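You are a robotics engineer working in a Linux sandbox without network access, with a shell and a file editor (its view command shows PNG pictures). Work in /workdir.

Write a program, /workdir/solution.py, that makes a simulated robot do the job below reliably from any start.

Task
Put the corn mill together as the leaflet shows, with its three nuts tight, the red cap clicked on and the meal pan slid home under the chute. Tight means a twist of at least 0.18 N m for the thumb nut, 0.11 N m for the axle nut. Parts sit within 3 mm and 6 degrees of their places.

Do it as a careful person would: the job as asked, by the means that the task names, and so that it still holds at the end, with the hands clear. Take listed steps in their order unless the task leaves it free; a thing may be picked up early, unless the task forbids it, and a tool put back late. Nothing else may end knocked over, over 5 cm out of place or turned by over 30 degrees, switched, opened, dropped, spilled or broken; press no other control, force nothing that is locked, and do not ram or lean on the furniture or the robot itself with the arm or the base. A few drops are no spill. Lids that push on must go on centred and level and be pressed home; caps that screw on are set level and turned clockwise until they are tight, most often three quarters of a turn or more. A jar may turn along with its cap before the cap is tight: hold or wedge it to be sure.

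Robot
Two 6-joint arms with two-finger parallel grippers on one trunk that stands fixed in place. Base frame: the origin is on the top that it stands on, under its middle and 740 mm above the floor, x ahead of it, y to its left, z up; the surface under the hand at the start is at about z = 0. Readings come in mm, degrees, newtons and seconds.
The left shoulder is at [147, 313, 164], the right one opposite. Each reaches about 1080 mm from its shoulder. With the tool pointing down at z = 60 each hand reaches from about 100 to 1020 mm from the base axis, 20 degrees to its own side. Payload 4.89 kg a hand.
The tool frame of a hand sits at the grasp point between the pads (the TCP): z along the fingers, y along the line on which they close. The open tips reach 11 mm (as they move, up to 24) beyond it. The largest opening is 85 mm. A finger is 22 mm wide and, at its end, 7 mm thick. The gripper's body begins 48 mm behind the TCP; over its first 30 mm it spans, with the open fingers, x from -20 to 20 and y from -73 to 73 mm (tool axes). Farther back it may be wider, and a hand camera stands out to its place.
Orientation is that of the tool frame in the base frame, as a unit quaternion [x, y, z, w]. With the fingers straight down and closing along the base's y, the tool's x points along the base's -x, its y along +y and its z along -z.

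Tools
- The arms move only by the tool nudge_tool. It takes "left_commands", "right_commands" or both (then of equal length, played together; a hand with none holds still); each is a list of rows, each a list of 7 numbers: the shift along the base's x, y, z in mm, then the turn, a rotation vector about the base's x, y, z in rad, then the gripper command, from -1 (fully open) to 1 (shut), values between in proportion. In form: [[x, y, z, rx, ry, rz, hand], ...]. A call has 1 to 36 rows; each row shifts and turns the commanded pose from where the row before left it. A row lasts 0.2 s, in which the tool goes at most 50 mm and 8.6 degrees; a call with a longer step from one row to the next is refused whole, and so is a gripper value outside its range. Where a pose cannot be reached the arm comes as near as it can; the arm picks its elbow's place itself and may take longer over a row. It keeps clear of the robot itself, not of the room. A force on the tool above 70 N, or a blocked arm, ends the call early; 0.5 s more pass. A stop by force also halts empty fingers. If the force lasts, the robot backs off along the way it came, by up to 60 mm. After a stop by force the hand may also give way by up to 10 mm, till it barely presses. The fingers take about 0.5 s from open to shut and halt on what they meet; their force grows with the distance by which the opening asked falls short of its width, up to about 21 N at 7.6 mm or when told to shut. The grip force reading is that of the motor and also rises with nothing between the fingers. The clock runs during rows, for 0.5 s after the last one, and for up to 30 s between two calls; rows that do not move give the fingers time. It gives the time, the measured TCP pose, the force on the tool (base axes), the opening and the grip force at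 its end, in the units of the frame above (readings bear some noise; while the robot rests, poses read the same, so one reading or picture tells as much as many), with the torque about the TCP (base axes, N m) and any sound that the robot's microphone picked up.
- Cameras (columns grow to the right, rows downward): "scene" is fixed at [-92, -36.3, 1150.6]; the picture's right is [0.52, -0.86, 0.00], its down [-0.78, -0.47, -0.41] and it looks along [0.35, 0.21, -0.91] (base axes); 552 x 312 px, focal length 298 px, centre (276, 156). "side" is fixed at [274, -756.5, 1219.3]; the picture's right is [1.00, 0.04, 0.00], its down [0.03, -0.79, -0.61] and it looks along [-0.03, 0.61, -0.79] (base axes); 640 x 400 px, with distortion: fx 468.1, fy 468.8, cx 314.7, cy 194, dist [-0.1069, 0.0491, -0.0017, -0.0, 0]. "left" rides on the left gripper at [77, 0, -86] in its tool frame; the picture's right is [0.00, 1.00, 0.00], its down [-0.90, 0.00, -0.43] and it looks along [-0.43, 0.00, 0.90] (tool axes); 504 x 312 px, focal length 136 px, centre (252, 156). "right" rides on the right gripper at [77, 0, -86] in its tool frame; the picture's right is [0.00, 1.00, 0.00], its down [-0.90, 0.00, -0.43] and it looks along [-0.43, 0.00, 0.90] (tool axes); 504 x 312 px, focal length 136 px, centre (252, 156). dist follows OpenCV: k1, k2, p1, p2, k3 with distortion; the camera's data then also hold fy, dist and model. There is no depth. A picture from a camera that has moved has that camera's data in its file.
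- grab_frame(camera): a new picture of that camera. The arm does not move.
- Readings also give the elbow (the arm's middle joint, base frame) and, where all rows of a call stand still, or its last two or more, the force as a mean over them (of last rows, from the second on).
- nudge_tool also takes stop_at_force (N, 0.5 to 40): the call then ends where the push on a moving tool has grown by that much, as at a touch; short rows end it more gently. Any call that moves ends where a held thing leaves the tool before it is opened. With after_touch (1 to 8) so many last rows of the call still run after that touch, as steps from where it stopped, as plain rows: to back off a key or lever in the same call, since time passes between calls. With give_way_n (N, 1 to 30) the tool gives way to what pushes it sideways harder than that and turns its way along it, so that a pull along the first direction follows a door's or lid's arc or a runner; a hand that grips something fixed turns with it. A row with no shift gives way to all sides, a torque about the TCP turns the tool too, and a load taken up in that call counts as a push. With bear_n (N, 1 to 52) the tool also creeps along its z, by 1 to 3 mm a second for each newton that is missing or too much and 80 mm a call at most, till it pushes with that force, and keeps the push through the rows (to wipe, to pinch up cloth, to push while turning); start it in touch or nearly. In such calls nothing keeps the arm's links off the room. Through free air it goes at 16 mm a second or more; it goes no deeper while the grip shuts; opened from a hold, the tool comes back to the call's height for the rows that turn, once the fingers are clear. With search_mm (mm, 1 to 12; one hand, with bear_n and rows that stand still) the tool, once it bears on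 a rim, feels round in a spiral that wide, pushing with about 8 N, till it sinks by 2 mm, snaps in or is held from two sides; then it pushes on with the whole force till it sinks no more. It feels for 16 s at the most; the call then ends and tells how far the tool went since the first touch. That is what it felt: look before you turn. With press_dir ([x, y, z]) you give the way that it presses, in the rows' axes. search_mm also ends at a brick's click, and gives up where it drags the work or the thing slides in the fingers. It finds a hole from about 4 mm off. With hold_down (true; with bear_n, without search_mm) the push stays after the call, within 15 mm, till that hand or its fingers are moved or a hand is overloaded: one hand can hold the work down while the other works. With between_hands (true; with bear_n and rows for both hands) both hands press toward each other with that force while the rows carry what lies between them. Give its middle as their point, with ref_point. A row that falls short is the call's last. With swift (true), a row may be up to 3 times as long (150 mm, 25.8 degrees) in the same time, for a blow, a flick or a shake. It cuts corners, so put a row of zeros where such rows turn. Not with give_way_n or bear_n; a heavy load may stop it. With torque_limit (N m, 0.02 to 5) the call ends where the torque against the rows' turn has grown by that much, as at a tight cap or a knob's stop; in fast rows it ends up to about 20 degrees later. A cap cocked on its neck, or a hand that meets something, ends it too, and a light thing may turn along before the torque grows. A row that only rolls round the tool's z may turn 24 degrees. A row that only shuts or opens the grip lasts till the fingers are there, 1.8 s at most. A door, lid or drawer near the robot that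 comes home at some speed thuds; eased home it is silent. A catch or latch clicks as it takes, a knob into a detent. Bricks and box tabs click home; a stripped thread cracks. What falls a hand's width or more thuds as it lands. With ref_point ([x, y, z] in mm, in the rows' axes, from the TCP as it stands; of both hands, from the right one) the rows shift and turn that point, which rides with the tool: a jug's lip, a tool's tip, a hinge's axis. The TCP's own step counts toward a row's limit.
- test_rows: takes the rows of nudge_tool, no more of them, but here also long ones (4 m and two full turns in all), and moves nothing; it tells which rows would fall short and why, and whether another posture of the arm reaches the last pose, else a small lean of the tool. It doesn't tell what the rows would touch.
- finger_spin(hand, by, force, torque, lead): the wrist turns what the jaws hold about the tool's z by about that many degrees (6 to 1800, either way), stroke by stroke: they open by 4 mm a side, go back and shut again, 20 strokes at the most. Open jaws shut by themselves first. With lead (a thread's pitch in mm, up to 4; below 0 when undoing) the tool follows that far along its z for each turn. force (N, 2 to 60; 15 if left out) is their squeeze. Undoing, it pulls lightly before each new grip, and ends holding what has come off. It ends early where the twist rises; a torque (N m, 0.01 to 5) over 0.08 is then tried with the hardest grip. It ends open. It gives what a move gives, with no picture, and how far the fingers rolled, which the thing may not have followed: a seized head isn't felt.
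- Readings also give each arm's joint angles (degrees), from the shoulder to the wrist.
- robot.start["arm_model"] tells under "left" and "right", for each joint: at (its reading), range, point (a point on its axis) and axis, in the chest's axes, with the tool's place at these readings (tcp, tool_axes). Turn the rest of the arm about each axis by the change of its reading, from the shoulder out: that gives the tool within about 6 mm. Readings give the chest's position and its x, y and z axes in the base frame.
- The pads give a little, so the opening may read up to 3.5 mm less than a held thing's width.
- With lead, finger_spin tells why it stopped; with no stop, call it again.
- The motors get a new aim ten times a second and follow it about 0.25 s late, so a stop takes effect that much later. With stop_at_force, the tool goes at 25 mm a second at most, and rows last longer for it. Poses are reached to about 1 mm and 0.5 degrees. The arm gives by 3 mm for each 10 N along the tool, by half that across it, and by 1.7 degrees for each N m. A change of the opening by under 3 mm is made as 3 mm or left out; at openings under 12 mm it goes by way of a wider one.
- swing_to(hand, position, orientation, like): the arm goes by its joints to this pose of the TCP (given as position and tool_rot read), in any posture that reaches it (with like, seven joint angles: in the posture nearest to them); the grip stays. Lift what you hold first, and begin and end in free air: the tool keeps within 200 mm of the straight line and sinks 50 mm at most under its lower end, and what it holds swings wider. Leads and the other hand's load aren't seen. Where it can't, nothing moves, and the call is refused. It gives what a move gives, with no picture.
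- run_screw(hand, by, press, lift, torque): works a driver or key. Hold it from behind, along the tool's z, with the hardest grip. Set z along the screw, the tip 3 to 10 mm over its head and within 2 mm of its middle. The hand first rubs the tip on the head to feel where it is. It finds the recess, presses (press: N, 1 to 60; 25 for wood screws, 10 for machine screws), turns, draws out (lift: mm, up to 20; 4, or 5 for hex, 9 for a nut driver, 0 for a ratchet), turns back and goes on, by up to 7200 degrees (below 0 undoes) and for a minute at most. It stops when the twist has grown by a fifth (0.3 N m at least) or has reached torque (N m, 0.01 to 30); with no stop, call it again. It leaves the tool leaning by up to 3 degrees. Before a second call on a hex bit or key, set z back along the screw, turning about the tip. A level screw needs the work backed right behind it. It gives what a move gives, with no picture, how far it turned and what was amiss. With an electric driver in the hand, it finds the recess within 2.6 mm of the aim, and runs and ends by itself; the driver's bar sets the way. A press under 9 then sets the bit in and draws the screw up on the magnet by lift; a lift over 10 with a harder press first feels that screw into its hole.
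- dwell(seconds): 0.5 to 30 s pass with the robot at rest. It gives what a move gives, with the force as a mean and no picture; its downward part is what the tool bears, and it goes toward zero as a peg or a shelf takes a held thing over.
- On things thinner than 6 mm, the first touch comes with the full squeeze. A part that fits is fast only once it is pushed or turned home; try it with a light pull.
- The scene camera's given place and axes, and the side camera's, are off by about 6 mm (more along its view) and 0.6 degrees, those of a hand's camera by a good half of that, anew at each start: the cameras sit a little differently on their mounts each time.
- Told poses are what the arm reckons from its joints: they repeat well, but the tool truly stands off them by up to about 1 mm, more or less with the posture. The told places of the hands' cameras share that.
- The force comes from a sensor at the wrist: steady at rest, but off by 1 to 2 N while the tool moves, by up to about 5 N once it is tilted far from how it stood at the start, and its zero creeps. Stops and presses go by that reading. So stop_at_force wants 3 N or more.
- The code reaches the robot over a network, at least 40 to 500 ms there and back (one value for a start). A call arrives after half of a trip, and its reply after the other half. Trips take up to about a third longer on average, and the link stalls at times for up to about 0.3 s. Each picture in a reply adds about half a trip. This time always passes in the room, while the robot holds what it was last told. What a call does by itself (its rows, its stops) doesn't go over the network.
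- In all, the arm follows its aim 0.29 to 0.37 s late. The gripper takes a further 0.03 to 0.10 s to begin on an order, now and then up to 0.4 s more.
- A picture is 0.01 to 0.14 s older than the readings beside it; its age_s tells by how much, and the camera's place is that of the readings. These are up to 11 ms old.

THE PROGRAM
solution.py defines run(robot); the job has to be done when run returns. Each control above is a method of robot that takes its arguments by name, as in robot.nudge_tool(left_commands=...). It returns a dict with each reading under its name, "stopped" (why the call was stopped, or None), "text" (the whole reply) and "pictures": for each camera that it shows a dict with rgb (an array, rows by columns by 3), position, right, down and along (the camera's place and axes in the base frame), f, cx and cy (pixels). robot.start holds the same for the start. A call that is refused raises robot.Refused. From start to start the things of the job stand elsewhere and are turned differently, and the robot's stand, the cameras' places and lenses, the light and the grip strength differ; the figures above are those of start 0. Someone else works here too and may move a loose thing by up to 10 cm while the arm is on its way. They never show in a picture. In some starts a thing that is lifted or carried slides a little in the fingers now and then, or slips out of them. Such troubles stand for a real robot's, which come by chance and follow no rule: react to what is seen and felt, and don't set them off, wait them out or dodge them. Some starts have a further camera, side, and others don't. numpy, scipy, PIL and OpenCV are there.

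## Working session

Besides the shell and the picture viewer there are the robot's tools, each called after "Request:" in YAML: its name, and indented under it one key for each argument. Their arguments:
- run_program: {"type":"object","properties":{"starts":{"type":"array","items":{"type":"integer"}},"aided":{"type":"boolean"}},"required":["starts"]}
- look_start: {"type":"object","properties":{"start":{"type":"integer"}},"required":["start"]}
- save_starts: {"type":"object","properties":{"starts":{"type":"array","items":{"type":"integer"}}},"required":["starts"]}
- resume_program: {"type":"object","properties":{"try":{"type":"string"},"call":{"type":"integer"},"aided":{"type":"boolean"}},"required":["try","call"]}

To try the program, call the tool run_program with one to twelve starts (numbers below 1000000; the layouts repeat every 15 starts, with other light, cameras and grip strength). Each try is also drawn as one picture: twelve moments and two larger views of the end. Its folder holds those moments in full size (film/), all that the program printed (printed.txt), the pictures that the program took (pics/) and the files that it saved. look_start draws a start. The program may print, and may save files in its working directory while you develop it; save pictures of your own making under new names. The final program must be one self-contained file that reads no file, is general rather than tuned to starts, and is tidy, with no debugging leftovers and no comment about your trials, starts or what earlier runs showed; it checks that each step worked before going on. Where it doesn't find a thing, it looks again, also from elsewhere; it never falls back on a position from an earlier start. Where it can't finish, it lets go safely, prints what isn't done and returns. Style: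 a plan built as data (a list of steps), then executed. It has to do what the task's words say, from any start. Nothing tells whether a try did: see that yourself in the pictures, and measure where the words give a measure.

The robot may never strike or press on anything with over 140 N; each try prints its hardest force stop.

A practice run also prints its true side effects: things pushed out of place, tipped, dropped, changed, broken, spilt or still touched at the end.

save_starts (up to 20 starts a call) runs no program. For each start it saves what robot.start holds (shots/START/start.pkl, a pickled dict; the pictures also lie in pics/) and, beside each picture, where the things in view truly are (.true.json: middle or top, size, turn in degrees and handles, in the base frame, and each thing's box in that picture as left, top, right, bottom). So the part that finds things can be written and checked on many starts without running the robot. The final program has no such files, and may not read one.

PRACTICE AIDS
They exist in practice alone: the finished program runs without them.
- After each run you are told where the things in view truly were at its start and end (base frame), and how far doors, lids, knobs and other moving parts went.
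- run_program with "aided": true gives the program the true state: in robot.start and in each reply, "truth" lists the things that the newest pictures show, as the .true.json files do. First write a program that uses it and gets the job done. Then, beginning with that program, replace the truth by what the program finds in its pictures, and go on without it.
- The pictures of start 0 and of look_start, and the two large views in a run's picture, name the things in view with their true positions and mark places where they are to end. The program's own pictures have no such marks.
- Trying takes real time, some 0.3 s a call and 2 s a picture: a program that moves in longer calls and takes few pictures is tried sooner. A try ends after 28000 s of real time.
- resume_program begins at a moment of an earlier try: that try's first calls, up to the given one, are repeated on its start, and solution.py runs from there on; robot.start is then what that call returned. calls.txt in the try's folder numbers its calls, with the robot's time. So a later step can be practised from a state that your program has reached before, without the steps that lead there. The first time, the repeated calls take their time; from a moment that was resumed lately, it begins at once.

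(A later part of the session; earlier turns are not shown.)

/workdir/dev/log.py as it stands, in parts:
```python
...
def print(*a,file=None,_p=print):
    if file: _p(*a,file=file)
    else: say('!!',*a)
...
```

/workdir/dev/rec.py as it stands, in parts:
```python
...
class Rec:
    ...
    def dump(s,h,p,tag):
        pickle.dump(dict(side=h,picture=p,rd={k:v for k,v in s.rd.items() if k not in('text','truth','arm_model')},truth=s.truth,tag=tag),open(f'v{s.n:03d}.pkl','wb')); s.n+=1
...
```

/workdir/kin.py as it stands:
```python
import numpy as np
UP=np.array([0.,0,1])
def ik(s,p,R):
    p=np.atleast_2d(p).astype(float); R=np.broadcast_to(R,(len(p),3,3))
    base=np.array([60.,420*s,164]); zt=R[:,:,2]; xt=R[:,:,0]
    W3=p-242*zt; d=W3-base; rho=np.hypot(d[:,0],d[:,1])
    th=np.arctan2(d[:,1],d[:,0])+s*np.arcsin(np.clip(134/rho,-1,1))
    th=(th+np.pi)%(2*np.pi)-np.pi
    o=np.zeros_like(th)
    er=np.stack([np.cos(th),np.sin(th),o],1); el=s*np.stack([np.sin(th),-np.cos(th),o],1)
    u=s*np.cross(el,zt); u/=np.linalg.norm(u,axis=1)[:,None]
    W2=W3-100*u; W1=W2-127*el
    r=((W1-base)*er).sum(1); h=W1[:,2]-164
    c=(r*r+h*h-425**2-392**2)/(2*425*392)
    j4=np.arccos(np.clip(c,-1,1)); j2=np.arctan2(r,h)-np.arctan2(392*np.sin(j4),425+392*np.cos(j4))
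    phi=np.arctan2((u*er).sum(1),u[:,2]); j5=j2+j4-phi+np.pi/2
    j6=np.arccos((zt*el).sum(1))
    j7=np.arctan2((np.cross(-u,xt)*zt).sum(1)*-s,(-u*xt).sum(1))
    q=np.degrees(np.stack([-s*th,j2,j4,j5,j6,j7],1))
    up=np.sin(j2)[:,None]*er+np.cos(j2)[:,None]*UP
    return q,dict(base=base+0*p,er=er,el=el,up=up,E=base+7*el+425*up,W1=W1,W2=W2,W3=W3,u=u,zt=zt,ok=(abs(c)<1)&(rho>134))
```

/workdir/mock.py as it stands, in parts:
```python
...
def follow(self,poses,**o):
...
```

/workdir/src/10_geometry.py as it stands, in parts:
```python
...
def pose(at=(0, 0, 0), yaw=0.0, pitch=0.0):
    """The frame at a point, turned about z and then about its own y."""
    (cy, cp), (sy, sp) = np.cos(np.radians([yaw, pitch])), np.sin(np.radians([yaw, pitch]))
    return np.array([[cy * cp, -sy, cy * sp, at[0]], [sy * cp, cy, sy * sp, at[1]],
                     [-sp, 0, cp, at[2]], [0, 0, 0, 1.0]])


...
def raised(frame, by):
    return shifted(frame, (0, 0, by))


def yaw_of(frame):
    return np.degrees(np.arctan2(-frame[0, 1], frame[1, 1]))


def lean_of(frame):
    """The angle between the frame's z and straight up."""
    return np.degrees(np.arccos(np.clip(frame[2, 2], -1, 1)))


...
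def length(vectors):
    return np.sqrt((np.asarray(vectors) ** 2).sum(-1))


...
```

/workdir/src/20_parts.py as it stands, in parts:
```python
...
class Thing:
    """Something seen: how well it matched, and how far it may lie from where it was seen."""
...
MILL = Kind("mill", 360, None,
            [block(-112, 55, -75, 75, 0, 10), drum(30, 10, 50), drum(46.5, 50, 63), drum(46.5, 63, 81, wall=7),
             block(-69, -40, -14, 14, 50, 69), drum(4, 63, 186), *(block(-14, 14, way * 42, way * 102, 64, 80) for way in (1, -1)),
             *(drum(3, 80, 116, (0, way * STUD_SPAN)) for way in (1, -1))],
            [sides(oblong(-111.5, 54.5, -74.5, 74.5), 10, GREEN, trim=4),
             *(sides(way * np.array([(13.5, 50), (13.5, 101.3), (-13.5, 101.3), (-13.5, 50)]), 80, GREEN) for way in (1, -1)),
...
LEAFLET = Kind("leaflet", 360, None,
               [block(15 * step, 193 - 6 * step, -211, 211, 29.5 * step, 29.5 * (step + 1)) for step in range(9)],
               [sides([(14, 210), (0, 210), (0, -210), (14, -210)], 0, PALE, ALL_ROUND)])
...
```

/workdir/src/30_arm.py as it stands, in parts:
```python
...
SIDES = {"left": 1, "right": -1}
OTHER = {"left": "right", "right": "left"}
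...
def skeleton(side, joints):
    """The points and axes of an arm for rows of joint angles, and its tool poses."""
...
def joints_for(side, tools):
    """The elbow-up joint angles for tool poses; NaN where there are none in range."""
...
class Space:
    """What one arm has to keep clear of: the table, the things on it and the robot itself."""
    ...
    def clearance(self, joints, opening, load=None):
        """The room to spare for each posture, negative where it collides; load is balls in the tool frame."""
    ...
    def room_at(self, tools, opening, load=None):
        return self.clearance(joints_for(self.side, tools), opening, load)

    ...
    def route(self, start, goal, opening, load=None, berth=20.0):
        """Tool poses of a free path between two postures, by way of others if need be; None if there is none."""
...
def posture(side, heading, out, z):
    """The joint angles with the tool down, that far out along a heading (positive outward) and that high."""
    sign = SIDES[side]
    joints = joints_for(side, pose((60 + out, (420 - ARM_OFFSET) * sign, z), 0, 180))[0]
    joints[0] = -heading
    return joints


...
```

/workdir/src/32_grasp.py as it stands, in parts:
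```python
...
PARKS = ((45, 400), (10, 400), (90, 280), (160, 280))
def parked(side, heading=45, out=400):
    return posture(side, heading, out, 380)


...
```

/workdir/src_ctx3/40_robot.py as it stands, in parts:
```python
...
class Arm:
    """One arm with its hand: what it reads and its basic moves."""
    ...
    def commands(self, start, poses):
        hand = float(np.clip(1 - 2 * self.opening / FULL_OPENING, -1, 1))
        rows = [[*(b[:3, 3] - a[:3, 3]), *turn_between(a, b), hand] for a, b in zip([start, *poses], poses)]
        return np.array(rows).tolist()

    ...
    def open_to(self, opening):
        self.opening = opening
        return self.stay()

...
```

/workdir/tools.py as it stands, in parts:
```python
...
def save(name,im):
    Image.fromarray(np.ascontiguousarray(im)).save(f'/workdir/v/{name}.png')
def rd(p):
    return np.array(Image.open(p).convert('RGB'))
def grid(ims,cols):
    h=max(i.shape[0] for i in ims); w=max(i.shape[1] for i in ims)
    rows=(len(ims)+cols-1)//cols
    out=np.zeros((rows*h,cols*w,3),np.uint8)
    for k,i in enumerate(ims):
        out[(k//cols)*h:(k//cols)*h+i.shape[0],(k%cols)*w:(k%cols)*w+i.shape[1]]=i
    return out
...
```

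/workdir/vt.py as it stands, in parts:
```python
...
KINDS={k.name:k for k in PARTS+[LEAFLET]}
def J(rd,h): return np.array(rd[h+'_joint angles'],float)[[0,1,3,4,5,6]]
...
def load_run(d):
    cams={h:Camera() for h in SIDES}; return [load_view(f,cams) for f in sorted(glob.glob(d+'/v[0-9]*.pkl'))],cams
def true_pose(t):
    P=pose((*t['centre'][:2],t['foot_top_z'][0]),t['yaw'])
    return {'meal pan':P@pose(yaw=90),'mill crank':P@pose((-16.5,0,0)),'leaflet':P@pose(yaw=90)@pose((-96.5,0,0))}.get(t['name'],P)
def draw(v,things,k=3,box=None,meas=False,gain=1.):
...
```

```bash
cd /workdir; cat > u1.py <<'E'
from vt import *
import sys
def load(s,run='022'):
    d=f'runs/{run}_start{s}'; V,cams=load_run(d); F=sorted(glob.glob(d+'/state*.pkl'))
    if F:
        S=pickle.load(open(F[-1],'rb'))
        for h in SIDES: cams[h].correction=S['cams'][h]
    return V,cams
if __name__=='__main__':
    s=int(sys.argv[1]); name=sys.argv[2]
    V,cams=load(s); ims=[]
    for v in V:
        if name in v.tag and not v.tag.startswith('done'):
            T=[t for t in v.truth if name in t['name']]
            t=min(T,key=lambda t:length(np.array(t['centre'])-v.tool[:3,3])) if T else None
            print(v.tag,v.side,v.rd['clock'],v.tool[:3,3],'yaw %.0f lean %.0f'%(yaw_of(v.tool),180-lean_of(v.tool)),'w',v.rd[v.side+'_gripper_width'],J(v.rd,v.side),t and t['centre'])
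            if len(ims)<int(sys.argv[3]): 
                im=draw(v,[Thing(KINDS[t['name']],true_pose(t))] if t else [],1).astype(float); im[v.clear==0]*=[.5,.5,1]; ims.append(im.astype(np.uint8))
    save('u1',grid(ims,3))
E
python u1.py 46 worm 6; python u1.py 54 cone 6 | head -12
```

```text
pick feed worm right 305.2 [159.9 334.3 149.8] yaw 97 lean 10 w 49.2 [ 70.9  34.9  76.  119.8  85.8 -26.1] [159.0, 337.0, 19.0]
pick feed worm right 308.9 [160.  333.   94.6] yaw 97 lean 10 w 49.2 [ 70.9  37.9  79.8 126.6  85.8 -25.6] [159.0, 337.0, 19.0]
pick feed worm right 316.8 [159.1 336.3 149.9] yaw 97 lean 0 w 49.2 [ 72.5  39.9  64.5 104.2  90.1 -24.3] [159.0, 337.0, 19.0]
pick feed worm right 320.5 [159.3 337.4  97.5] yaw 97 lean 0 w 49.2 [ 72.5  42.4  68.3 110.4  90.1 -24.3] [159.0, 337.0, 19.0]
pick feed worm right 328.4 [159.  337.  150.1] yaw 97 lean 0 w 49.2 [ 72.4  39.7  65.  104.9  89.9 -24.8] [159.0, 337.0, 19.0]
pick feed worm right 332.1 [158.9 336.7  97.4] yaw 97 lean 0 w 49.2 [ 72.4  42.   69.1 111.3  89.9 -24.8] [159.0, 337.0, 19.0]
pick feed worm right 340.4 [158.8 336.9 149.8] yaw 97 lean 0 w 49.2 [ 72.4  39.7  65.  104.9  89.9 -24.3] [159.0, 337.0, 19.0]
pick feed worm right 344.1 [158.8 336.9  97.6] yaw 97 lean 0 w 49.2 [ 72.4  42.1  68.7 110.9  89.9 -24.3] [159.0, 337.0, 19.0]
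pick feed worm right 352.8 [158.8 336.9 149.7] yaw 97 lean 0 w 48.8 [ 72.4  39.8  64.8 104.6  89.9 -24.3] [159.0, 337.0, 19.0]
pick feed worm right 356.4 [158.9 337.3  98.2] yaw 97 lean 0 w 48.8 [ 72.4  42.2  68.6 110.7  89.9 -24.3] [159.0, 337.0, 19.0]
pick feed worm right 371.2 [161.6 334.4 150.2] yaw 142 lean 10 w 49.2 [ 69.2  36.9  71.  111.1  80.7 -72.9] [159.0, 337.0, 19.0]
pick feed worm right 375.8 [161.6 333.6  47. ] yaw 143 lean 10 w 49.2 [ 69.1  42.8  77.1 122.9  80.7 -73.4] [159.0, 337.0, 19.0]
held feed worm right 381.0 [161.7 334.  149.6] yaw 143 lean 10 w 34.6 [ 69.2  37.   70.9 110.9  80.7 -73.4] [159.0, 337.0, 122.0]
pick feed worm right 394.9 [158.2 336.4 149.4] yaw 98 lean 0 w 49.5 [ 72.4  39.5  65.3 105.1  89.7 -25.4] [159.0, 336.0, 19.0]
pick feed worm right 398.6 [158.2 336.4  97.1] yaw 97 lean 0 w 49.5 [ 72.4  41.9  69.2 111.4  89.7 -24.9] [159.0, 336.0, 19.0]
pick feed worm right 406.6 [158.3 335.7 150. ] yaw 97 lean 0 w 49.2 [ 72.6  39.7  65.  104.6  90.3 -24.3] [159.0, 336.0, 19.0]
pick feed worm right 410.3 [158.4 335.9  97.9] yaw 96 lean 0 w 49.2 [ 72.6  42.1  68.7 110.7  90.3 -23.4] [159.0, 336.0, 19.0]
pick feed worm right 418.3 [158.4 336.  149.7] yaw 96 lean 0 w 49.5 [ 72.4  39.8  64.7 104.2  89.8 -23.6] [159.0, 336.0, 19.0]
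pick feed worm right 422.1 [158.3 336.   97.2] yaw 96 lean 0 w 49.5 [ 72.4  42.1  68.7 110.6  89.9 -24.1] [159.0, 336.0, 19.0]
pick feed worm right 429.7 [158.1 336.  150.1] yaw 97 lean 0 w 49.5 [ 72.4  39.5  65.4 105.1  89.7 -24.6] [159.0, 336.0, 19.0]
pick feed worm right 433.5 [158.2 336.   97.8] yaw 97 lean 0 w 49.5 [ 72.5  41.9  69.2 111.3  90.1 -24.5] [159.0, 336.0, 19.0]
pick cone burr right 278.6 [155.2 334.2 150.2] yaw 108 lean 10 w 66.4 [ 70.7  35.1  75.3 118.2  83.9 -37.3] [156.0, 338.0, 12.0]
pick cone burr right 281.8 [156.5 334.9  92.6] yaw 107 lean 10 w 66.4 [ 70.7  38.4  78.9 125.2  84.  -36. ] [156.0, 338.0, 12.0]
pick cone burr right 294.5 [158.  337.  149.6] yaw 151 lean 10 w 66.4 [ 69.3  38.   68.9 108.4  79.9 -82.1] [156.0, 338.0, 12.0]
pick cone burr right 299.1 [157.9 336.8  23. ] yaw 152 lean 10 w 66.4 [ 69.3  45.3  76.  122.6  80.2 -83. ] [156.0, 338.0, 12.0]
held cone burr right 303.7 [158.1 336.3 149.3] yaw 152 lean 10 w 51.2 [ 69.3  38.   68.7 108.   80.2 -83.1] [156.0, 338.0, 138.0]
pick cone burr right 321.1 [156.5 334.5 149.8] yaw 108 lean 10 w 65.7 [ 70.5  35.1  75.4 118.4  83.8 -37.4] [155.0, 338.0, 12.0]
pick cone burr right 324.3 [156.9 335.2  92.2] yaw 108 lean 10 w 65.7 [ 70.6  38.4  79.  125.4  83.9 -36.9] [155.0, 338.0, 12.0]
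pick cone burr right 337.1 [158.6 338.1 150. ] yaw 152 lean 10 w 66.4 [ 69.4  38.1  68.5 108.2  80.2 -82.6] [155.0, 338.0, 12.0]
pick cone burr right 341.6 [158.5 337.8  23.9] yaw 152 lean 10 w 66.4 [ 69.3  45.3  76.  122.8  80.2 -82.5] [155.0, 338.0, 12.0]
held cone burr right 346.2 [158.8 337.2 149.9] yaw 152 lean 10 w 51.2 [ 69.3  38.   68.8 108.3  80.2 -82.7] [156.0, 339.0, 138.0]
pick cone burr right 363.6 [156.7 335.3 149.7] yaw 108 lean 10 w 65.7 [ 70.6  35.2  75.3 118.5  83.8 -36.8] [155.0, 340.0, 12.0]
pick cone burr right 366.8 [156.9 335.9  92.2] yaw 107 lean 10 w 65.7 [ 70.6  38.5  78.9 125.4  83.9 -36.3] [155.0, 340.0, 12.0]
```

View /workdir/v/u1.png

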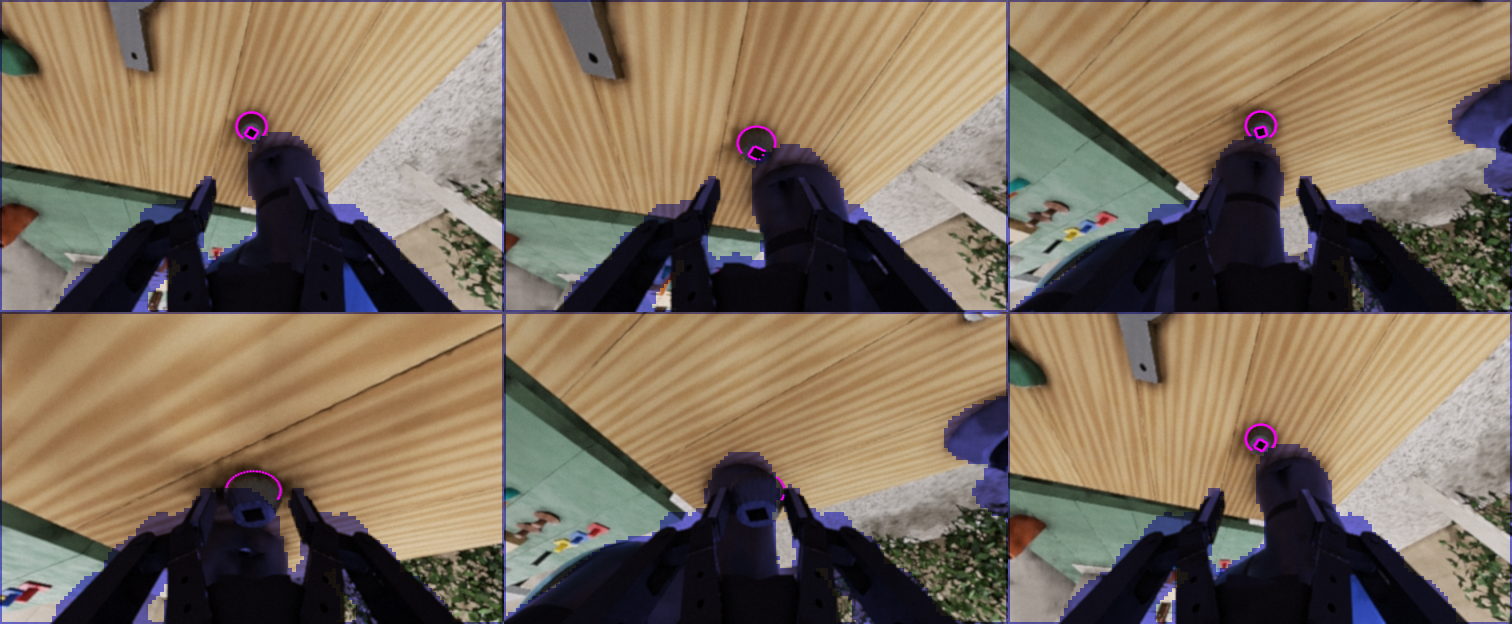

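```bash
cd /workdir; ls dev; cat selfan.py selffit.py | head -90; grep -l test_rows dev/* runs/*/solution.py | head
```

```text
e1.py
log.py
rec.py
state.py
x1.py
x2.py
x3.py
x_base.py
import pickle,re,collections
from kin import *
from devlib import *
D=pickle.load(open('runs/007_start0/self.pkl','rb'))
C=collections.Counter(); S=[]
for tag,xy,R,g,text,lp,p0,Ra in D:
    m=re.search(r'\(row (\d): ([^;]*); short by ([\d.]+) mm and ([\d.]+)',text)
    C[tag,m and m[1],m and m[2]]+=1
    if m is None: S.append((tag,np.r_[xy,10],R,g,'free'))
    elif m[1]=='4': S.append((tag,np.r_[xy,10+float(m[3])],R,g,m[2]))
    elif m[1]=='3' and 'meet' in m[2]:
        mid=np.array([450,xy[1],450]); t=np.r_[xy,450]; S.append((tag,t+(mid-t)/np.linalg.norm(mid-t)*float(m[3]),R,g,m[2]))
if __name__=='__main__':
    for k,v in sorted(C.items(),key=str): print(k,v)
    for tag,p,R,g,why in S:
        if tag=='post' and R[2,2]<-.999 and why!='free': print(p.round(),round(np.degrees(np.arctan2(R[1,0],R[0,0]))),g,why[-12:],(p+R@CAM_P).round())
    print([tuple(p[:2].round().tolist()) for tag,p,R,g,why in S if tag=='post' and R[2,2]<-.999 and why=='free'])
from selfan import *
def tip(w): return np.sqrt(57.5**2-(w/2-5.5)**2)-33
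def hand(w):
    t=tip(w); B=[]
    for s in (1,-1):
        for x in (-5,5):
            for z in (6,16,26,36): B.append((x,s*(w/2+6.3),t-z,6.5))
        for x in (-9,9):
            k=np.array([w/2+21,t-48]); e=np.array([56+w*.04,-62-w*.17])
            for a in np.linspace(0,1,4):
                y,z=k+(e-k)*a; B.append((x,s*y,z,10))
    B+=[(0,-20,-70,21),(0,20,-70,21),(-38,-8,-90,15),(-38,8,-90,15),(-38,0,-105,17),(0,0,-120,39),(80,0,-93,22),(55,0,-108,10)]
    return np.array(B,float)
def seg(P,a,b):
    d=b-a; t=np.clip(((P-a)@d)/(d@d),0,1); return np.linalg.norm(P-a-t[:,None]*d,axis=1)
def balls(s,p,R,w):
    q,f=ik(s,p,R); f={k:v[0] for k,v in f.items()}
    H=hand(w); out={'hand':np.c_[p+H[:,:3]@R.T,H[:,3]]}
    def line(a,b,r,n): return np.c_[np.linspace(a,b,n),np.full(n,r)]
    out['fore']=line(f['W1']+(f['E']-f['W1'])*.35,f['W1'],40,5)
    out['w1']=line(f['W1']-15*f['el'],f['W2'],40,6)
    out['w2']=line(f['W2']-20*f['u'],f['W3'],40,5)
    out['w3']=line(f['W3']-20*f['zt'],p-145*f['zt'],40,5)
    Sh=f['base']+138*f['el']
    caps={'base':(f['base']-[0,0,164],f['base']+[0,0,10],60),'foot':(f['base']-[0,0,190],f['base']-[0,0,150],76),'sh':(f['base'],f['base']+150*f['el'],60),'ua':(Sh,Sh+425*f['up'],50),'ua0':(Sh,Sh+60*f['up'],58)}
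    return out,caps,q[0]
res=collections.defaultdict(list)
for tag,p,R,g,why in S:
    if 'other arm' in why or 'joint' in why: continue
    B,caps,q=balls(-1,p,R,85*(1-g)/2)
    best=(1e9,)
    for n,b in B.items():
        for m,(a,c,r) in caps.items():
            if n=='fore' and m.startswith('ua'): continue
            d=(seg(b[:,:3],a,c)-b[:,3]-r).min()
            if d<best[0]: best=(d,n,m)
        P=b[:,:3]
        ped=np.linalg.norm(np.maximum(np.c_[np.hypot(P[:,0],P[:,1])-55,P[:,2]-45],0),axis=1)
        blk=np.linalg.norm(np.maximum(abs(P-[-27,0,55])-[88,25,55],0),axis=1)
        pole=seg(P,np.array([-20,0,100.]),np.array([-250,0,700.]))-25
        for m,dd in (('ped',ped),('blk',blk),('pole',pole)):
            d=(dd-b[:,3]).min()
            if d<best[0]: best=(d,n,m)
    res[best[1:],why=='free'].append(round(best[0]))
for k in sorted(res): print(k,sorted(res[k])[:60] if not k[1] else sorted(res[k])[:12])
print()
for tag,p,R,g,why in S:
    if 'body' not in why: continue
    B,caps,q=balls(-1,p,R,85*(1-g)/2)
    d=min((seg(b[:,:3],a,c)-b[:,3]-r).min() for n,b in B.items() for m,(a,c,r) in caps.items() if not(n=='fore' and m.startswith('ua')))
    P=np.vstack(list(B.values()))
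    blk=(np.linalg.norm(np.maximum(abs(P[:,:3]-[-27,0,55])-[88,25,55],0),axis=1)-P[:,3]).min()
    if d>42 and blk>10:
        f=ik(-1,p,R)[1]
        print(tag,p.round(),'cam',(p+R@CAM_P).round(),'W3',f['W3'][0].round(),'W2',f['W2'][0].round(),'W1',f['W1'][0].round(),'j',q[3:5].round(),round(d),round(blk))
dev/x2.py
runs/006_start0/solution.py
runs/007_start0/solution.py
runs/017_start9/solution.py
```

```bash
cd /workdir; python u1.py 52 thumb 14 | tail -22; python - <<'E'
from tools import *
im=rd('/workdir/v/u1.png'); save('u1',im[312:312*4])
E
```

```text
pick thumb nut left 1081.1 [ 175.6 -396.    31.5] yaw -165 lean 20 w 41.6 [ 66.8  54.1  58.4 109.7  70.3 -98.7] [169.0, -399.0, 8.0]
held thumb nut left 1085.5 [ 175.8 -395.8  149.9] yaw -165 lean 20 w 27.6 [ 66.8  48.7  50.5  96.5  70.4 -98.7] [169.0, -398.0, 126.0]
pick thumb nut left 1094.7 [ 175.8 -395.7  150.2] yaw -165 lean 20 w 37.5 [ 66.8  48.6  50.6  96.5  70.3 -98.8] [168.0, -397.0, 8.0]
pick thumb nut left 1118.1 [476.9 129.7 213.7] yaw 0 lean 0 w 41.6 [ 19.6   2.9 106.9 109.7  90.1  19.9] [310.0, -32.0, 112.0]
pick thumb nut left 1121.0 [230.9 149.9 201.7] yaw 0 lean 10 w 41.6 [ 28.6 -22.4 127.5  96.5  85.   28.3] [310.0, -32.0, 112.0]
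pick thumb nut left 1123.6 [292.7 349.8 192.8] yaw 0 lean 20 w 41.6 [-12.4 -25.3 129.2  84.4  93.7 -11.5] [310.0, -32.0, 112.0]
pick thumb nut left 1126.3 [506.9 420.1 214.4] yaw -0 lean 0 w 41.6 [-17.5  -5.9 115.3 109.4  89.9 -17.6] [310.0, -32.0, 112.0]
pick thumb nut left 1129.5 [263.2 579.8 188.9] yaw 0 lean 25 w 41.6 [-50.7 -20.6 129.2  92.  108.7 -47.8] [310.0, -32.0, 112.0]
pick thumb nut right 1136.5 [ 476.7 -129.5  214.1] yaw 0 lean 0 w 30.4 [ 19.5   2.8 107.  109.8  89.9  19.2] [310.0, -32.0, 112.0]
pick thumb nut right 1139.4 [ 230.3 -150.   201.7] yaw 0 lean 10 w 30.4 [ 28.7 -22.3 127.4  96.3  85.   28.2] [310.0, -32.0, 112.0]
pick thumb nut right 1142.0 [ 292.8 -350.3  192.6] yaw -0 lean 20 w 30.4 [-12.1 -24.9 129.   84.2  94.1 -11.3] [168.0, -397.0, 8.0]
pick thumb nut right 1144.8 [ 506.9 -419.9  214.3] yaw -0 lean 0 w 30.4 [-17.5  -5.7 115.1 109.1  89.9 -17.6] [168.0, -397.0, 8.0]
pick thumb nut right 1148.1 [ 263.6 -579.5  189.6] yaw -0 lean 25 w 30.4 [-50.5 -20.6 129.1  91.9 108.9 -47.7] [168.0, -397.0, 8.0]
pick thumb nut left 1166.0 [121.3 657.7 192.6] yaw 60 lean 20 w 41.6 [-96.1 -24.6 129.7  88.5 101.4 -34.2] [310.0, -32.0, 112.0]
pick thumb nut left 1169.8 [477.1 599.9 214.2] yaw -0 lean 0 w 41.6 [-40.5  -4.7 114.3 109.5  89.9 -40.5] [310.0, -32.0, 112.0]
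pick thumb nut left 1174.1 [329.8 327.1 193.9] yaw 90 lean 0 w 41.6 [ -8.9 -33.  135.5 102.7  90.2  81.2] [310.0, -32.0, 112.0]
pick thumb nut left 1178.1 [153.3 220.3 169.4] yaw 0 lean 25 w 41.6 [ 16.7 -32.4 136.2  79.8  82.7  15.5] [310.0, -32.0, 112.0]
pick thumb nut left 1180.9 [260.2  20.4 201.5] yaw -0 lean 10 w 41.6 [ 42.1  -2.6 112.8 102.7  83.2  41.6] [310.0, -32.0, 112.0]
pick thumb nut left 1187.4 [321.9   0.7 233.8] yaw -180 lean 0 w 41.6 [  42.3    0.1  106.7  106.9   90.1 -137.7] [310.0, -32.0, 112.0]
pick thumb nut left 1211.3 [ 176.3 -395.8  149.6] yaw -165 lean 20 w 41.6 [ 66.7  49.   49.8  95.6  70.3 -98.6] [168.0, -397.0, 8.0]
pick thumb nut left 1215.0 [ 175.  -395.3   31.3] yaw -165 lean 20 w 41.6 [ 66.8  54.2  58.1 109.2  70.2 -98.6] [168.0, -397.0, 8.0]
held thumb nut left 1218.3 [ 174.5 -395.3   50.5] yaw -165 lean 20 w 28.1 [ 66.8  53.   57.4 107.2  70.3 -98.6] [168.0, -397.0, 27.0]
```

View /workdir/v/u1.png

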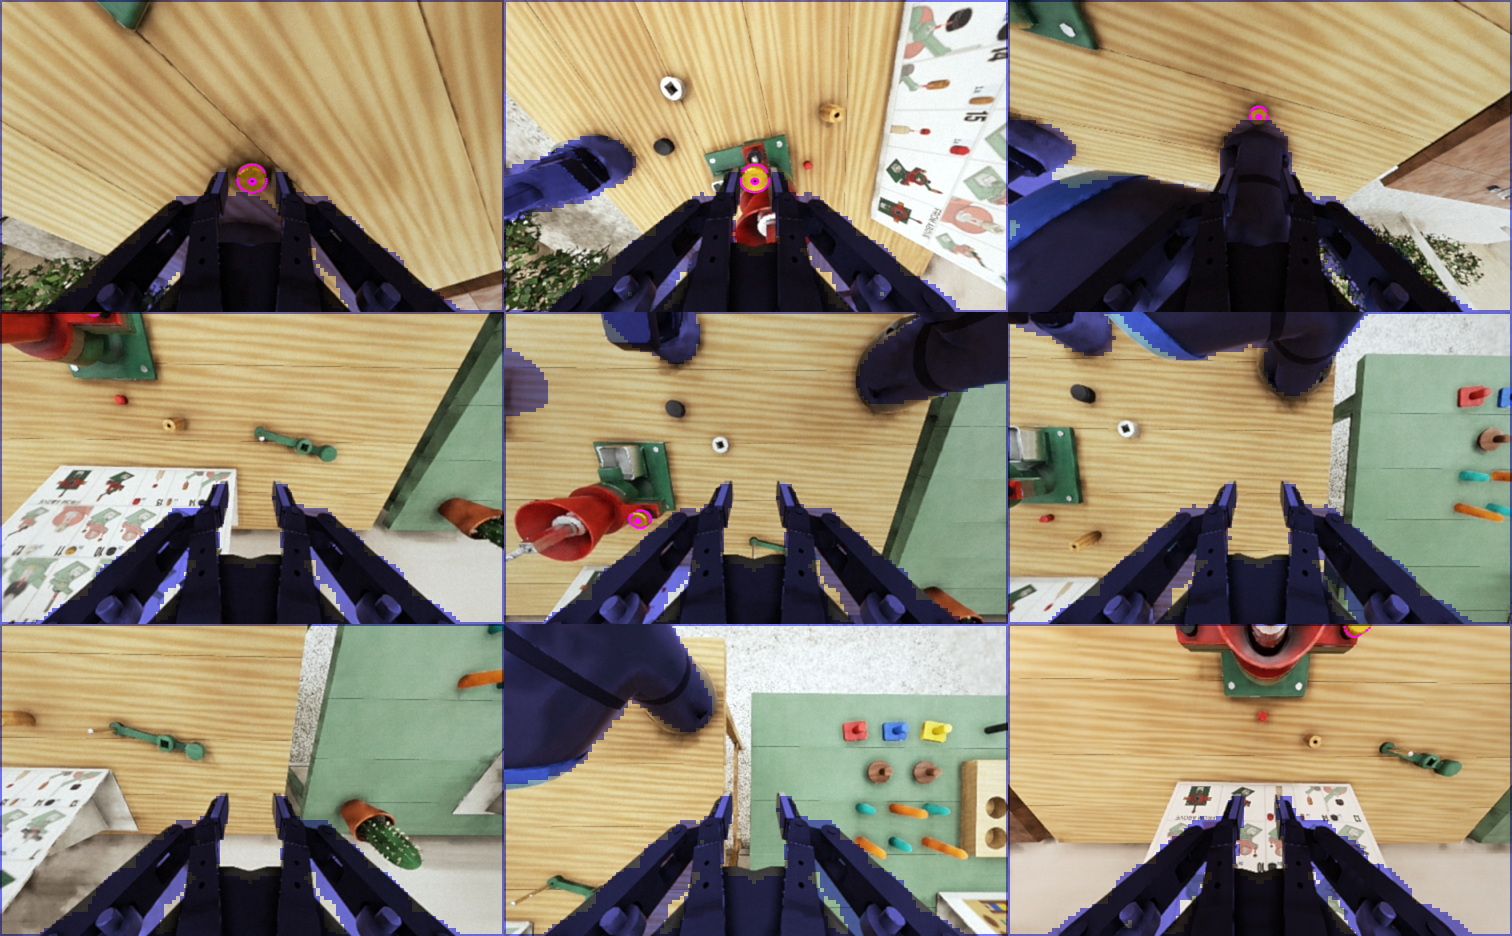

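```bash
cd /workdir; cat dev/x2.py | head -60; ls runs/017_start9; head -c 1500 runs/017_start9/printed.txt; python - <<'E'
import pickle
D=pickle.load(open('runs/007_start0/self.pkl','rb'))
seen=set()
for d in D:
    k=d[4][:60]
    import re
    k=re.sub(r'[\d.]+','#',d[4])[:200]
    if k not in seen: seen.add(k); print(d[4][:600]); print('--')
    if len(seen)>6: break
E
```

```text
np.set_printoptions(suppress=True,precision=1,linewidth=160)
def run(robot):
    rd=dict(robot.start); A={h:Arm(robot,h,rd) for h in SIDES}
    def go(h,j):
        a=A[h]; p=Space(h,[Thing(MILL,pose((317,-78,0))),Thing(LEAFLET,pose((544,-96,0)))],A[SIDES_OTHER[h]].joints).route(a.joints,j,85)
        st=a.follow(p); print('go',h,st,a.joints-j)
    def probe(h,tag,centre,ang,yawoff,tilt,kind,ds):
        a=A[h]; sp=Space(h,[],A[SIDES_OTHER[h]].joints); out=[]
        g=grasps(kind,tilt)[0]; u=np.array([np.cos(np.radians(ang)),np.sin(np.radians(ang)),0])
        P=lambda d: pose(np.array([*centre,0])+d*u,ang+yawoff)@g
        top=joints_for(h,shifted(P(ds[0]),(0,0,150)))[0]
        p=sp.route(a.joints,top,a.opening) if np.isfinite(top).all() else None
        if p is None: print(tag,'no route',top); return
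        poses=[*p[3::4],p[-1],P(ds[0])]+[P(d) for d in ds[1:]]
        r=robot.test_rows(**{h+'_commands':a.commands(a.aim,poses)})
        cl=sp.clearance(joints_for(h,np.array([P(d) for d in ds])),a.opening,body_margin=0)-10
        n=len(poses)-len(ds)
        print(tag,ang,yawoff,tilt,'first row',n+1,dict(zip(ds,cl.round().tolist())),'\n    ',r['text'][:420].replace('\n',' '))
    go('left',posture('left',45,400,380)); go('right',posture('right',160,300,380))
    A['left'].open_to(34); A['right'].open_to(34)
    ds=list(range(160,79,-8))
    for ang,yo,t in ((15,0,20),(15,0,35),(15,180,-20),(15,180,-35),(60,0,20),(60,180,-20),(15,0,0),(15,180,0)):
        probe('left','other base',(60,-420),ang,yo,t,CAP,ds)
    ds2=list(range(130,55,-8))
    for ang,yo,t in ((0,180,0),(0,180,-20),(0,0,20),(60,180,0),(60,180,-20)):
        probe('left','post',(0,0),ang,yo,t,CAP,ds2)
    go('right',posture('right',45,400,380))
    for ang,yo,t in ((15,0,30),(15,0,45),(15,180,-30),(15,180,-45)):
        probe('right','own base',(60,-420),ang,yo,t,CAP,ds)
calls.txt
film
film.png
pics
printed.txt
solution.py
go left None [ 0.  -0.   0.1  0.1  0.1 -0.3]
go right None [-0.1 -0.1  0.1  0.2 -0.2 -0.2]
other base 15 0 20 first row 11 {160: 23.0, 152: 23.0, 144: 21.0, 136: 13.0, 128: 5.0, 120: -13.0, 112: -21.0, 104: -29.0, 96: -36.0, 88: -44.0, 80: -52.0} 
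     left hand would fall short: row 15, 16, 17, 18, 19, 20, 21 (row 15: the arm would meet the other arm; short by 8.0 mm and 0.0 degrees; no clear posture reaches the last pose from here)
other base 15 0 35 first row 11 {160: 18.0, 152: 18.0, 144: 18.0, 136: 18.0, 128: 18.0, 120: 18.0, 112: 18.0, 104: 18.0, 96: 10.0, 88: 2.0, 80: -16.0} 
     left hand would fall short: row 19, 20, 21 (row 19: the arm would meet the other arm; short by 7.0 mm and 0.0 degrees; no clear posture reaches the last pose from here)
other base 15 180 -20 first row 11 {160: 23.0, 152: 23.0, 144: 23.0, 136: 23.0, 128: 23.0, 120: 23.0, 112: 23.0, 104: 18.0, 96: 10.0, 88: 3.0, 80: -15.0} 
     left hand would fall short: row 19, 20, 21 (row 19: the arm would meet the robot's body; short by 10.0 mm and 0.0 degrees; no clear posture reaches the last pose from here)
other base 15 180 -35 first row 11 {160: 18.0, 152: 18.0, 144: 18.0, 136: 18.0, 128: 18.0, 120: 18.0, 112: 18.0, 104: 18.0, 96: 10.0, 88: 3.0, 80: -15.0} 
     left hand would fall short: row 19, 20, 21 (row 19: the arm would meet the robot's body; short by 7.0 mm and 0.0 degrees; no clear posture reaches the last pose from here)
other base 60 0 20 first row 10 {160: 23.0, 152: 23.0, 144: 22.0, 136: right hand would fall short: row 4 (row 4: the arm would meet the robot's body; short by 40.0 mm and 0.0 degrees; no clear posture reaches the last pose from here; it does with the tool turned by [11.0, 10.0, 0.0] degrees about the base axes)
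--
every row is in reach
--
right hand would fall short: row 1, 2, 3, 4 (row 1: joint 6 at its end (1 is at the shoulder); short by 53.0 mm and 21.0 degrees; another posture of the arm reaches the last pose)
--
right hand would fall short: row 4 (row 4: the arm would meet the robot's body; short by 251.0 mm and 0.0 degrees; no clear posture reaches the last pose from here)
--
right hand would fall short: row 4 (row 4: the arm would meet the robot's body; short by 151.0 mm and 0.0 degrees; no clear posture reaches the last pose from here; it does with the tool turned by [-11.0, 8.0, -7.0] degrees about the base axes)
--
right hand would fall short: row 4 (row 4: the arm would meet the robot's body; short by 160.0 mm and 0.0 degrees; another posture of the arm reaches the last pose)
--
right hand would fall short: row 4 (row 4: the arm would meet the robot's body; short by 217.0 mm and 0.0 degrees; no clear posture reaches the last pose from here; it does with the tool turned by [-2.0, 15.0, 2.0] degrees about the base axes)
--
```

```bash
cd /workdir; cat build.py; cat mk2.sh; cat mock.py | head -150; cat lay.py | head -30
```

```text
"""build.py [dev files...]: solution.py = src/*.py (+ dev files)"""
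import glob,sys
s=''.join(open(f).read() for f in sorted(glob.glob('/workdir/src/*.py')))
for f in sys.argv[1:]: s+='\n\n'+open(f).read()
open('/workdir/solution.py','w').write(s); compile(s,'solution.py','exec'); print(len(s.splitlines()),'lines')
export OMP_NUM_THREADS=1 OPENBLAS_NUM_THREADS=1
(timeout 570 python mock.py "range(0,15,2)" $1 > m0.txt 2>&1 & timeout 570 python mock.py "range(1,15,2)" $1 > m1.txt 2>&1; wait); cat m0.txt m1.txt | sort -n | cut -c1-${2:-420}
"""kinematic mock: planning and paths only.  python mock.py layouts [seed]"""
import glob,pickle,sys,time,json
exec(''.join(open(f).read() for f in sorted(glob.glob('/workdir/src/*.py'))))
from lay import all_truth
np.set_printoptions(suppress=True,precision=1,linewidth=160)
KINDS={k.name:k for k in PARTS}
def true_pose(t):
    P=pose((*t['centre'][:2],0),t['yaw'])
    return {'meal pan':P@pose(yaw=90),'mill crank':P@pose((-16.5,0,0))}.get(t['name'],P)
class Fake:
    class Refused(Exception): pass
    def __init__(s,start):
        s.start={k:v for k,v in start.items() if k!='pictures'}; s.rd=dict(s.start); s.t=0; s.width=None; s.cmd={}
        for h in SIDES:
            P=pose(s.rd[h+'_position']); P[:3,:3]=Rotation.from_quat(s.rd[h+'_tool_rot']).as_matrix(); s.cmd[h]=P
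    def nudge_tool(s,**k):
        h='left' if 'left_commands' in k else 'right'; rows=np.array(k[h+'_commands']); P=s.cmd[h]; stopped=None
        assert len(rows)<=36
        if 'stop_at_force' in k and abs(rows[:,0].sum())>30: rows=rows[:-3]; stopped='force'
        for r in rows:
            a=np.degrees(length(r[3:6])); roll=abs(unit(r[3:6])@P[:3,2])>.995
            if length(r[:3])>50 or a>(24 if roll else 8.6): raise s.Refused(f'row {r}')
            P=P.copy(); P[:3,3]+=r[:3]; P[:3,:3]=Rotation.from_rotvec(r[3:6]).as_matrix()@P[:3,:3]
            j=joints_for(h,P)[0]
            if not np.isfinite(j).all(): LOG.append(f'UNREACHABLE {h} {P[:3,3]}'); raise s.Refused('unreachable')
        s.cmd[h]=P; s.t+=.2*len(rows)+.8; w=(1-rows[-1,6])/2*85
        s.rd.update({h+'_position':P[:3,3].tolist(),h+'_tool_rot':Rotation.from_matrix(P[:3,:3]).as_quat().tolist(),h+'_joint angles':[j[0],j[1],0,*j[2:]],h+'_gripper_width':w if w>1 else s.width,'stopped':stopped})
        return dict(s.rd)
MILLS=pickle.load(open('/workdir/mills.pkl','rb'))
def prepare(self):
    m,l=MILLS[LAY]; m=pose((*(m[:2,3]/10).round()*10,0)); self.mill=Thing(MILL,m,doubt=0); self.leaflet=Thing(LEAFLET,l,doubt=3); self.mill_for={h:m for h in SIDES}
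    self.loose=[Thing(KINDS[t['name']],true_pose(t)) for t in all_truth(LAY) if t['name'] in KINDS]
    G['have']=[t.kind for t in self.loose]
    for k in PARTS:
        for _ in range(k.count-G['have'].count(k)): 
            t=Thing(k,pose((300,0,0))); self.table_points=[u.pose[:2,3] for u in self.things]; t.pose=free_spots(self,t)[0]; self.loose.append(t)
    self.table_points=[t.pose[:2,3] for t in self.things]; G['cell']=self
    for side in SIDES: self.make_way(side); self.look_over(side,SURVEY)
Cell.prepare=prepare; Cell.look=lambda self,side:None
def review(self,view,target):
    self.robot.width=target.kind.hold.width
    if RNG is not None and RNG.random()<PM and not getattr(target,'moved',0):
        target.moved=1; hull=cv2.convexHull(np.array(self.table_points,np.float32))
        for _ in range(50):
            a=RNG.uniform(0,6.28); P=shifted(target.pose,RNG.uniform(50,100)*np.array([np.cos(a),np.sin(a),0]))@pose(yaw=RNG.uniform(-25,25))
            g=carry(P,target.kind.balls[:,:3])
            if cv2.pointPolygonTest(hull,tuple(P[:2,3]),True)>-40 and depth_off(FEET,g).min()>20 and all(depth_off(o.kind.solids,carry(inverse(o.pose),g)).min()>18 for o in self.others(target)): target.pose=P; return False
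    return True
Cell.review=review
def fit(thing,*a,**k): return replace(thing,match=.9)
def tell_apart(*a): pass
def pin_offset(*a): return np.zeros(3)
def sink(arm,z,edges):
    low=G['step'].lowest; arm.move(at_height(arm.aim,max(z,low)+arm.aim[2,3]-foot_of(arm)),4.5); return z<low
def tighten(arm,step,slack): return .3
_f=Arm.follow
def follow(self,poses,**o):
    r=_f(self,poses,**o)
    if 'torque_limit' in o:
        G['n']=G.get('n',0)+1
        if G['n']%7==0: return 'torque'
    if 'torque_limit' in o:
        room=G['cell'].space(self.side).room_at(np.array(poses),self.width+8).min()
        if room<-3: LOG.append(f'stroke room {room:.0f} {G["step"].kind.name} {self.side}')
    return r
Arm.follow=follow
_co=carry_out
def carry_out(cell,step): G['step']=step; return _co(cell,step)
_stage=stage
def stage(cell,thing,*a):
    r=_stage(cell,thing,*a); LOG.append(f'stage {thing.kind.name} {r}'); return r
for s in PLAN:
    if s.kind is CAP: s.skill=slip_on
_p=print
def print(*a): LOG.append(' '.join(map(str,a)))
G={}; PM=.35
if __name__=='__main__':
    for LAY in eval(sys.argv[1]):
      for seed in (eval(sys.argv[2]) if len(sys.argv)>2 else [None]):
        RNG=None if seed is None else np.random.default_rng(seed*100+LAY); LOG=[]; G.clear(); t0=time.process_time()
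        R=Fake(pickle.load(open(f'/workdir/shots/{LAY}/start.pkl','rb'))); run(R)
        _p(LAY,seed,len(G['have']),'sim %.0f cpu %.0f'%(R.t,time.process_time()-t0),[l for l in LOG if 'been moved' not in l],flush=True)
from tools import *
def all_truth(s):
    T={}
    out=[]
    for f in sorted(glob.glob(f'/workdir/shots/{s}/pics/*.true.json')):
        for t in json.load(open(f))['things']:
            if not any(t['name']==u['name'] and np.allclose(t['centre'],u['centre'],atol=2) for u in out): out.append(t)
    return out
if __name__=='__main__':
    ims=[]
    for s in range(15):
        T=all_truth(s); k=.3; im=np.full((270,440,3),255,np.uint8)
        P=lambda x,y:(int(220-y*k),int(230-x*k))
        for y in (420,-420): cv2.circle(im,P(60,y),int(76*k),(0,0,0),1); cv2.circle(im,P(60,y),int(265*k),(200,200,200),1)
        cv2.circle(im,P(0,0),int(55*k),(0,0,0),1)
        for t in T:
            c=t['centre']; sz=t['size']
            b=cv2.boxPoints(((c[0],c[1]),(sz[0],sz[1]),t['yaw']))
            cv2.polylines(im,[np.array([P(*q) for q in b])],True,(200,0,0),1)
            cv2.putText(im,t['name'].split()[-1][:4] if 'nut' not in t['name'] and 'ring' not in t['name'] else t['name'][:4],P(c[0],c[1]),0,.35,(0,0,200),1)
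        cv2.putText(im,f'{s} ({len(T)})',(5,15),0,.5,(0,0,0),1); cv2.rectangle(im,(0,0),(439,269),(0,0,0),1)
        ims.append(im)
    save('a',grid(ims,4))
```

```bash
cd /workdir; cat > dev/x4.py <<'E'
import pickle,re
def run(robot):
    rd=dict(robot.start); A={h:Arm(robot,h,rd) for h in SIDES}; rng=np.random.default_rng(int(abs(rd['right_position'][0]*10))); D=[]
    OB=[Thing(MILL,pose((310,y,0))) for y in (-120,-20,80,130)]+[Thing(LEAFLET,pose((520,y,0))) for y in (-100,100)]
    def go(h,j):
        a=A[h]; p=Space(h,OB,A[OTHER[h]].joints).route(a.joints,j,85)
        if p is None: print('no route',h,j); return False
        if len(p): a.follow([*p,p[-1]])
        return True
    def probe(h,tag,centre,angs,near):
        a=A[h]; sp=Space(h,[],A[OTHER[h]].joints); sg=SIDES[h]
        for _ in range(200):
            ang=rng.uniform(*angs)*sg; yaw=rng.uniform(0,360); tilt=rng.choice([0,0,0,0,10,-10,20,-20,30,-30,40,-40]); z=rng.choice([28,28,28,45,95,150,200])
            u=np.array([np.cos(np.radians(ang)),np.sin(np.radians(ang)),0]); ds=np.arange(400,50,-3.)
            T=np.array([pose(np.array([*centre,z])+d*u,yaw,180+tilt) for d in ds])
            cl=sp.room_at(T,a.opening); good=np.flatnonzero(cl>0)
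            if not len(good): continue
            k=good[-1]
            if ds[k]>near or k<14 or k+10>=len(ds) or not np.isfinite(joints_for(h,T[k-14:k+10])).all() or cl[k-14:k].min()<0: continue
            top=joints_for(h,raised(T[k-14],200))[0]
            if not np.isfinite(top).all(): continue
            js=np.linspace(a.joints,top,10)
            if sp.clearance(js,a.opening).min()<10: continue
            poses=[*skeleton(h,js[1:])['tool'],raised(T[k-14],100),*T[k-14:k+10]]
            try: r=robot.test_rows(**{h+'_commands':a.commands(a.aim,poses)})
            except robot.Refused as e: print('refused',str(e)[:80]); continue
            D.append(dict(tag=tag,side=h,poses=np.array(poses),text=r['text'],other=A[OTHER[h]].joints,w=a.width,opening=a.opening,keys=list(r))); return
    h='left' if rng.random()<2 else 'right'; o=OTHER[h]; sg=SIDES[h]
    go(h,parked(h))
    for park in PARKS[::-1]:
        go(h,parked(h)); go(o,parked(o,*park)); go(h,posture(h,-60 if park[0]>80 else -45,500,420))
        for w in (32,49,70):
            A[h].open_to(w)
            for i in range(45 if park[0]==160 else 14): probe(h,'other',(60,-420*sg),(-75,85),330 if park[0]<80 else 200)
            if park[0]==45:
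                for i in range(20): probe(h,'stand',(0,0),(-90,90),220)
        pickle.dump(D,open('probe.pkl','wb'))
    go(h,parked(h)); go(o,parked(o)); go(h,parked(h,0))
    for w in (32,49,70):
        A[h].open_to(w)
        for i in range(70): probe(h,'own',(60,420*sg),(-100,75),330)
    pickle.dump(D,open('probe.pkl','wb')); print(len(D),D[0]['keys'])
E
python build.py dev/x4.py
```

```text
1735 lines
```

Request:
run_program:
  starts: [0,1]
  aided: true

```text
start 0: the program ran to its end; ended at 326 s after 519 calls; force stops 0; side effects: none; picture: runs/023_start0/film.png
truly, at the start (base frame, mm): thrust ring middle [404.0, 208.0, 4.0], turned 159.0 degrees; square drive sleeve middle [405.0, 29.0, 50.0], turned -20.0 degrees; cone burr middle [42.0, 580.0, 12.0], turned -32.0 degrees; feed worm middle [92.0, 226.0, 19.0], turned -26.0 degrees; burr ring middle [253.0, 459.0, 6.0], turned -106.0 degrees; corn hopper middle [494.0, -139.0, 28.0], turned -166.0 degrees; stud spacer middle [183.0, 0.0, 4.0], turned 69.0 degrees; spacing collar middle [191.0, 292.0, 8.0], turned -46.0 degrees; mill crank middle [442.0, 479.0, 29.0], turned 18.0 degrees; crank grip middle [78.0, -215.0, 20.0], turned -32.0 degrees; meal pan middle [280.0, -275.0, 16.0], turned 132.0 degrees; thumb nut middle [264.0, 299.0, 8.0], turned -78.0 degrees; thumb nut middle [169.0, -255.0, 8.0], turned -39.0 degrees; grip cap middle [270.0, 2.0, 7.0], turned 57.0 degrees; axle nut middle [367.0, 115.0, 10.0], turned 155.0 degrees; leaflet middle [570.0, 202.0, 133.0], turned -87.0 degrees
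truly, at the end (base frame, mm): thrust ring middle [404.0, 208.0, 4.0], turned 159.0 degrees; square drive sleeve middle [405.0, 29.0, 50.0], turned -20.0 degrees; feed worm middle [92.0, 226.0, 19.0], turned -26.0 degrees; burr ring middle [253.0, 459.0, 6.0], turned -106.0 degrees; corn hopper middle [494.0, -139.0, 28.0], turned -166.0 degrees; spacing collar middle [191.0, 292.0, 8.0], turned -46.0 degrees; mill crank middle [442.0, 479.0, 29.0], turned 18.0 degrees; crank grip middle [78.0, -215.0, 20.0], turned -32.0 degrees; meal pan middle [280.0, -275.0, 16.0], turned 132.0 degrees; thumb nut middle [264.0, 299.0, 8.0], turned -78.0 degrees; thumb nut middle [169.0, -255.0, 8.0], turned -39.0 degrees; grip cap middle [270.0, 2.0, 7.0], turned 57.0 degrees; axle nut middle [367.0, 115.0, 10.0], turned 155.0 degrees; leaflet middle [570.0, 202.0, 133.0], turned -87.0 degrees; succulent middle [620.0, -630.0, 53.0], turned -90.0 degrees
489 ['stopped', 'text', 'left hand would fall short', 'truth', 'pictures']

start 1: the program ran to its end; ended at 236 s after 518 calls; force stops 0; side effects: none; picture: runs/023_start1/film.png
truly, at the start (base frame, mm): thrust ring middle [348.0, -9.0, 4.0], turned 116.0 degrees; square drive sleeve middle [460.0, -26.0, 50.0], turned 17.0 degrees; cone burr middle [593.0, 155.0, 12.0], turned 94.0 degrees; feed worm middle [159.0, 337.0, 19.0], turned -38.0 degrees; burr ring middle [303.0, 145.0, 6.0], turned 103.0 degrees; corn hopper middle [331.0, -397.0, 28.0], turned -95.0 degrees; stud spacer middle [444.0, -382.0, 4.0], turned 139.0 degrees; stud spacer middle [434.0, -286.0, 4.0], turned 150.0 degrees; spacing collar middle [94.0, -14.0, 8.0], turned -170.0 degrees; mill crank middle [522.0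, 163.0, 29.0], turned -88.0 degrees; crank grip middle [381.0, -249.0, 20.0], turned 77.0 degrees; meal pan middle [183.0, -311.0, 16.0], turned -82.0 degrees; thumb nut middle [130.0, -224.0, 8.0], turned 133.0 degrees; thumb nut middle [108.0, -109.0, 8.0], turned 125.0 degrees; grip cap middle [251.0, -224.0, 7.0], turned -15.0 degrees; axle nut middle [442.0, -168.0, 10.0], turned 111.0 degrees
truly, at the end (base frame, mm): thrust ring middle [348.0, -9.0, 4.0], turned 116.0 degrees; square drive sleeve middle [460.0, -26.0, 50.0], turned 17.0 degrees; cone burr middle [593.0, 155.0, 12.0], turned 94.0 degrees; feed worm middle [159.0, 337.0, 19.0], turned -38.0 degrees; burr ring middle [303.0, 145.0, 6.0], turned 103.0 degrees; corn hopper middle [331.0, -397.0, 28.0], turned -95.0 degrees; stud spacer middle [444.0, -382.0, 4.0], turned 139.0 degrees; stud spacer middle [434.0, -286.0, 4.0], turned 150.0 degrees; spacing collar middle [94.0, -14.0, 8.0], turned -170.0 degrees; mill crank middle [522.0, 163.0, 29.0], turned -88.0 degrees; crank grip middle [381.0, -249.0, 20.0], turned 77.0 degrees; meal pan middle [183.0, -311.0, 16.0], turned -82.0 degrees; thumb nut middle [130.0, -224.0, 8.0], turned 133.0 degrees; thumb nut middle [108.0, -109.0, 8.0], turned 125.0 degrees; grip cap middle [251.0, -224.0, 7.0], turned -15.0 degrees; axle nut middle [442.0, -168.0, 10.0], turned 111.0 degrees
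489 ['stopped', 'text', 'left hand would fall short', 'truth', 'pictures']
```

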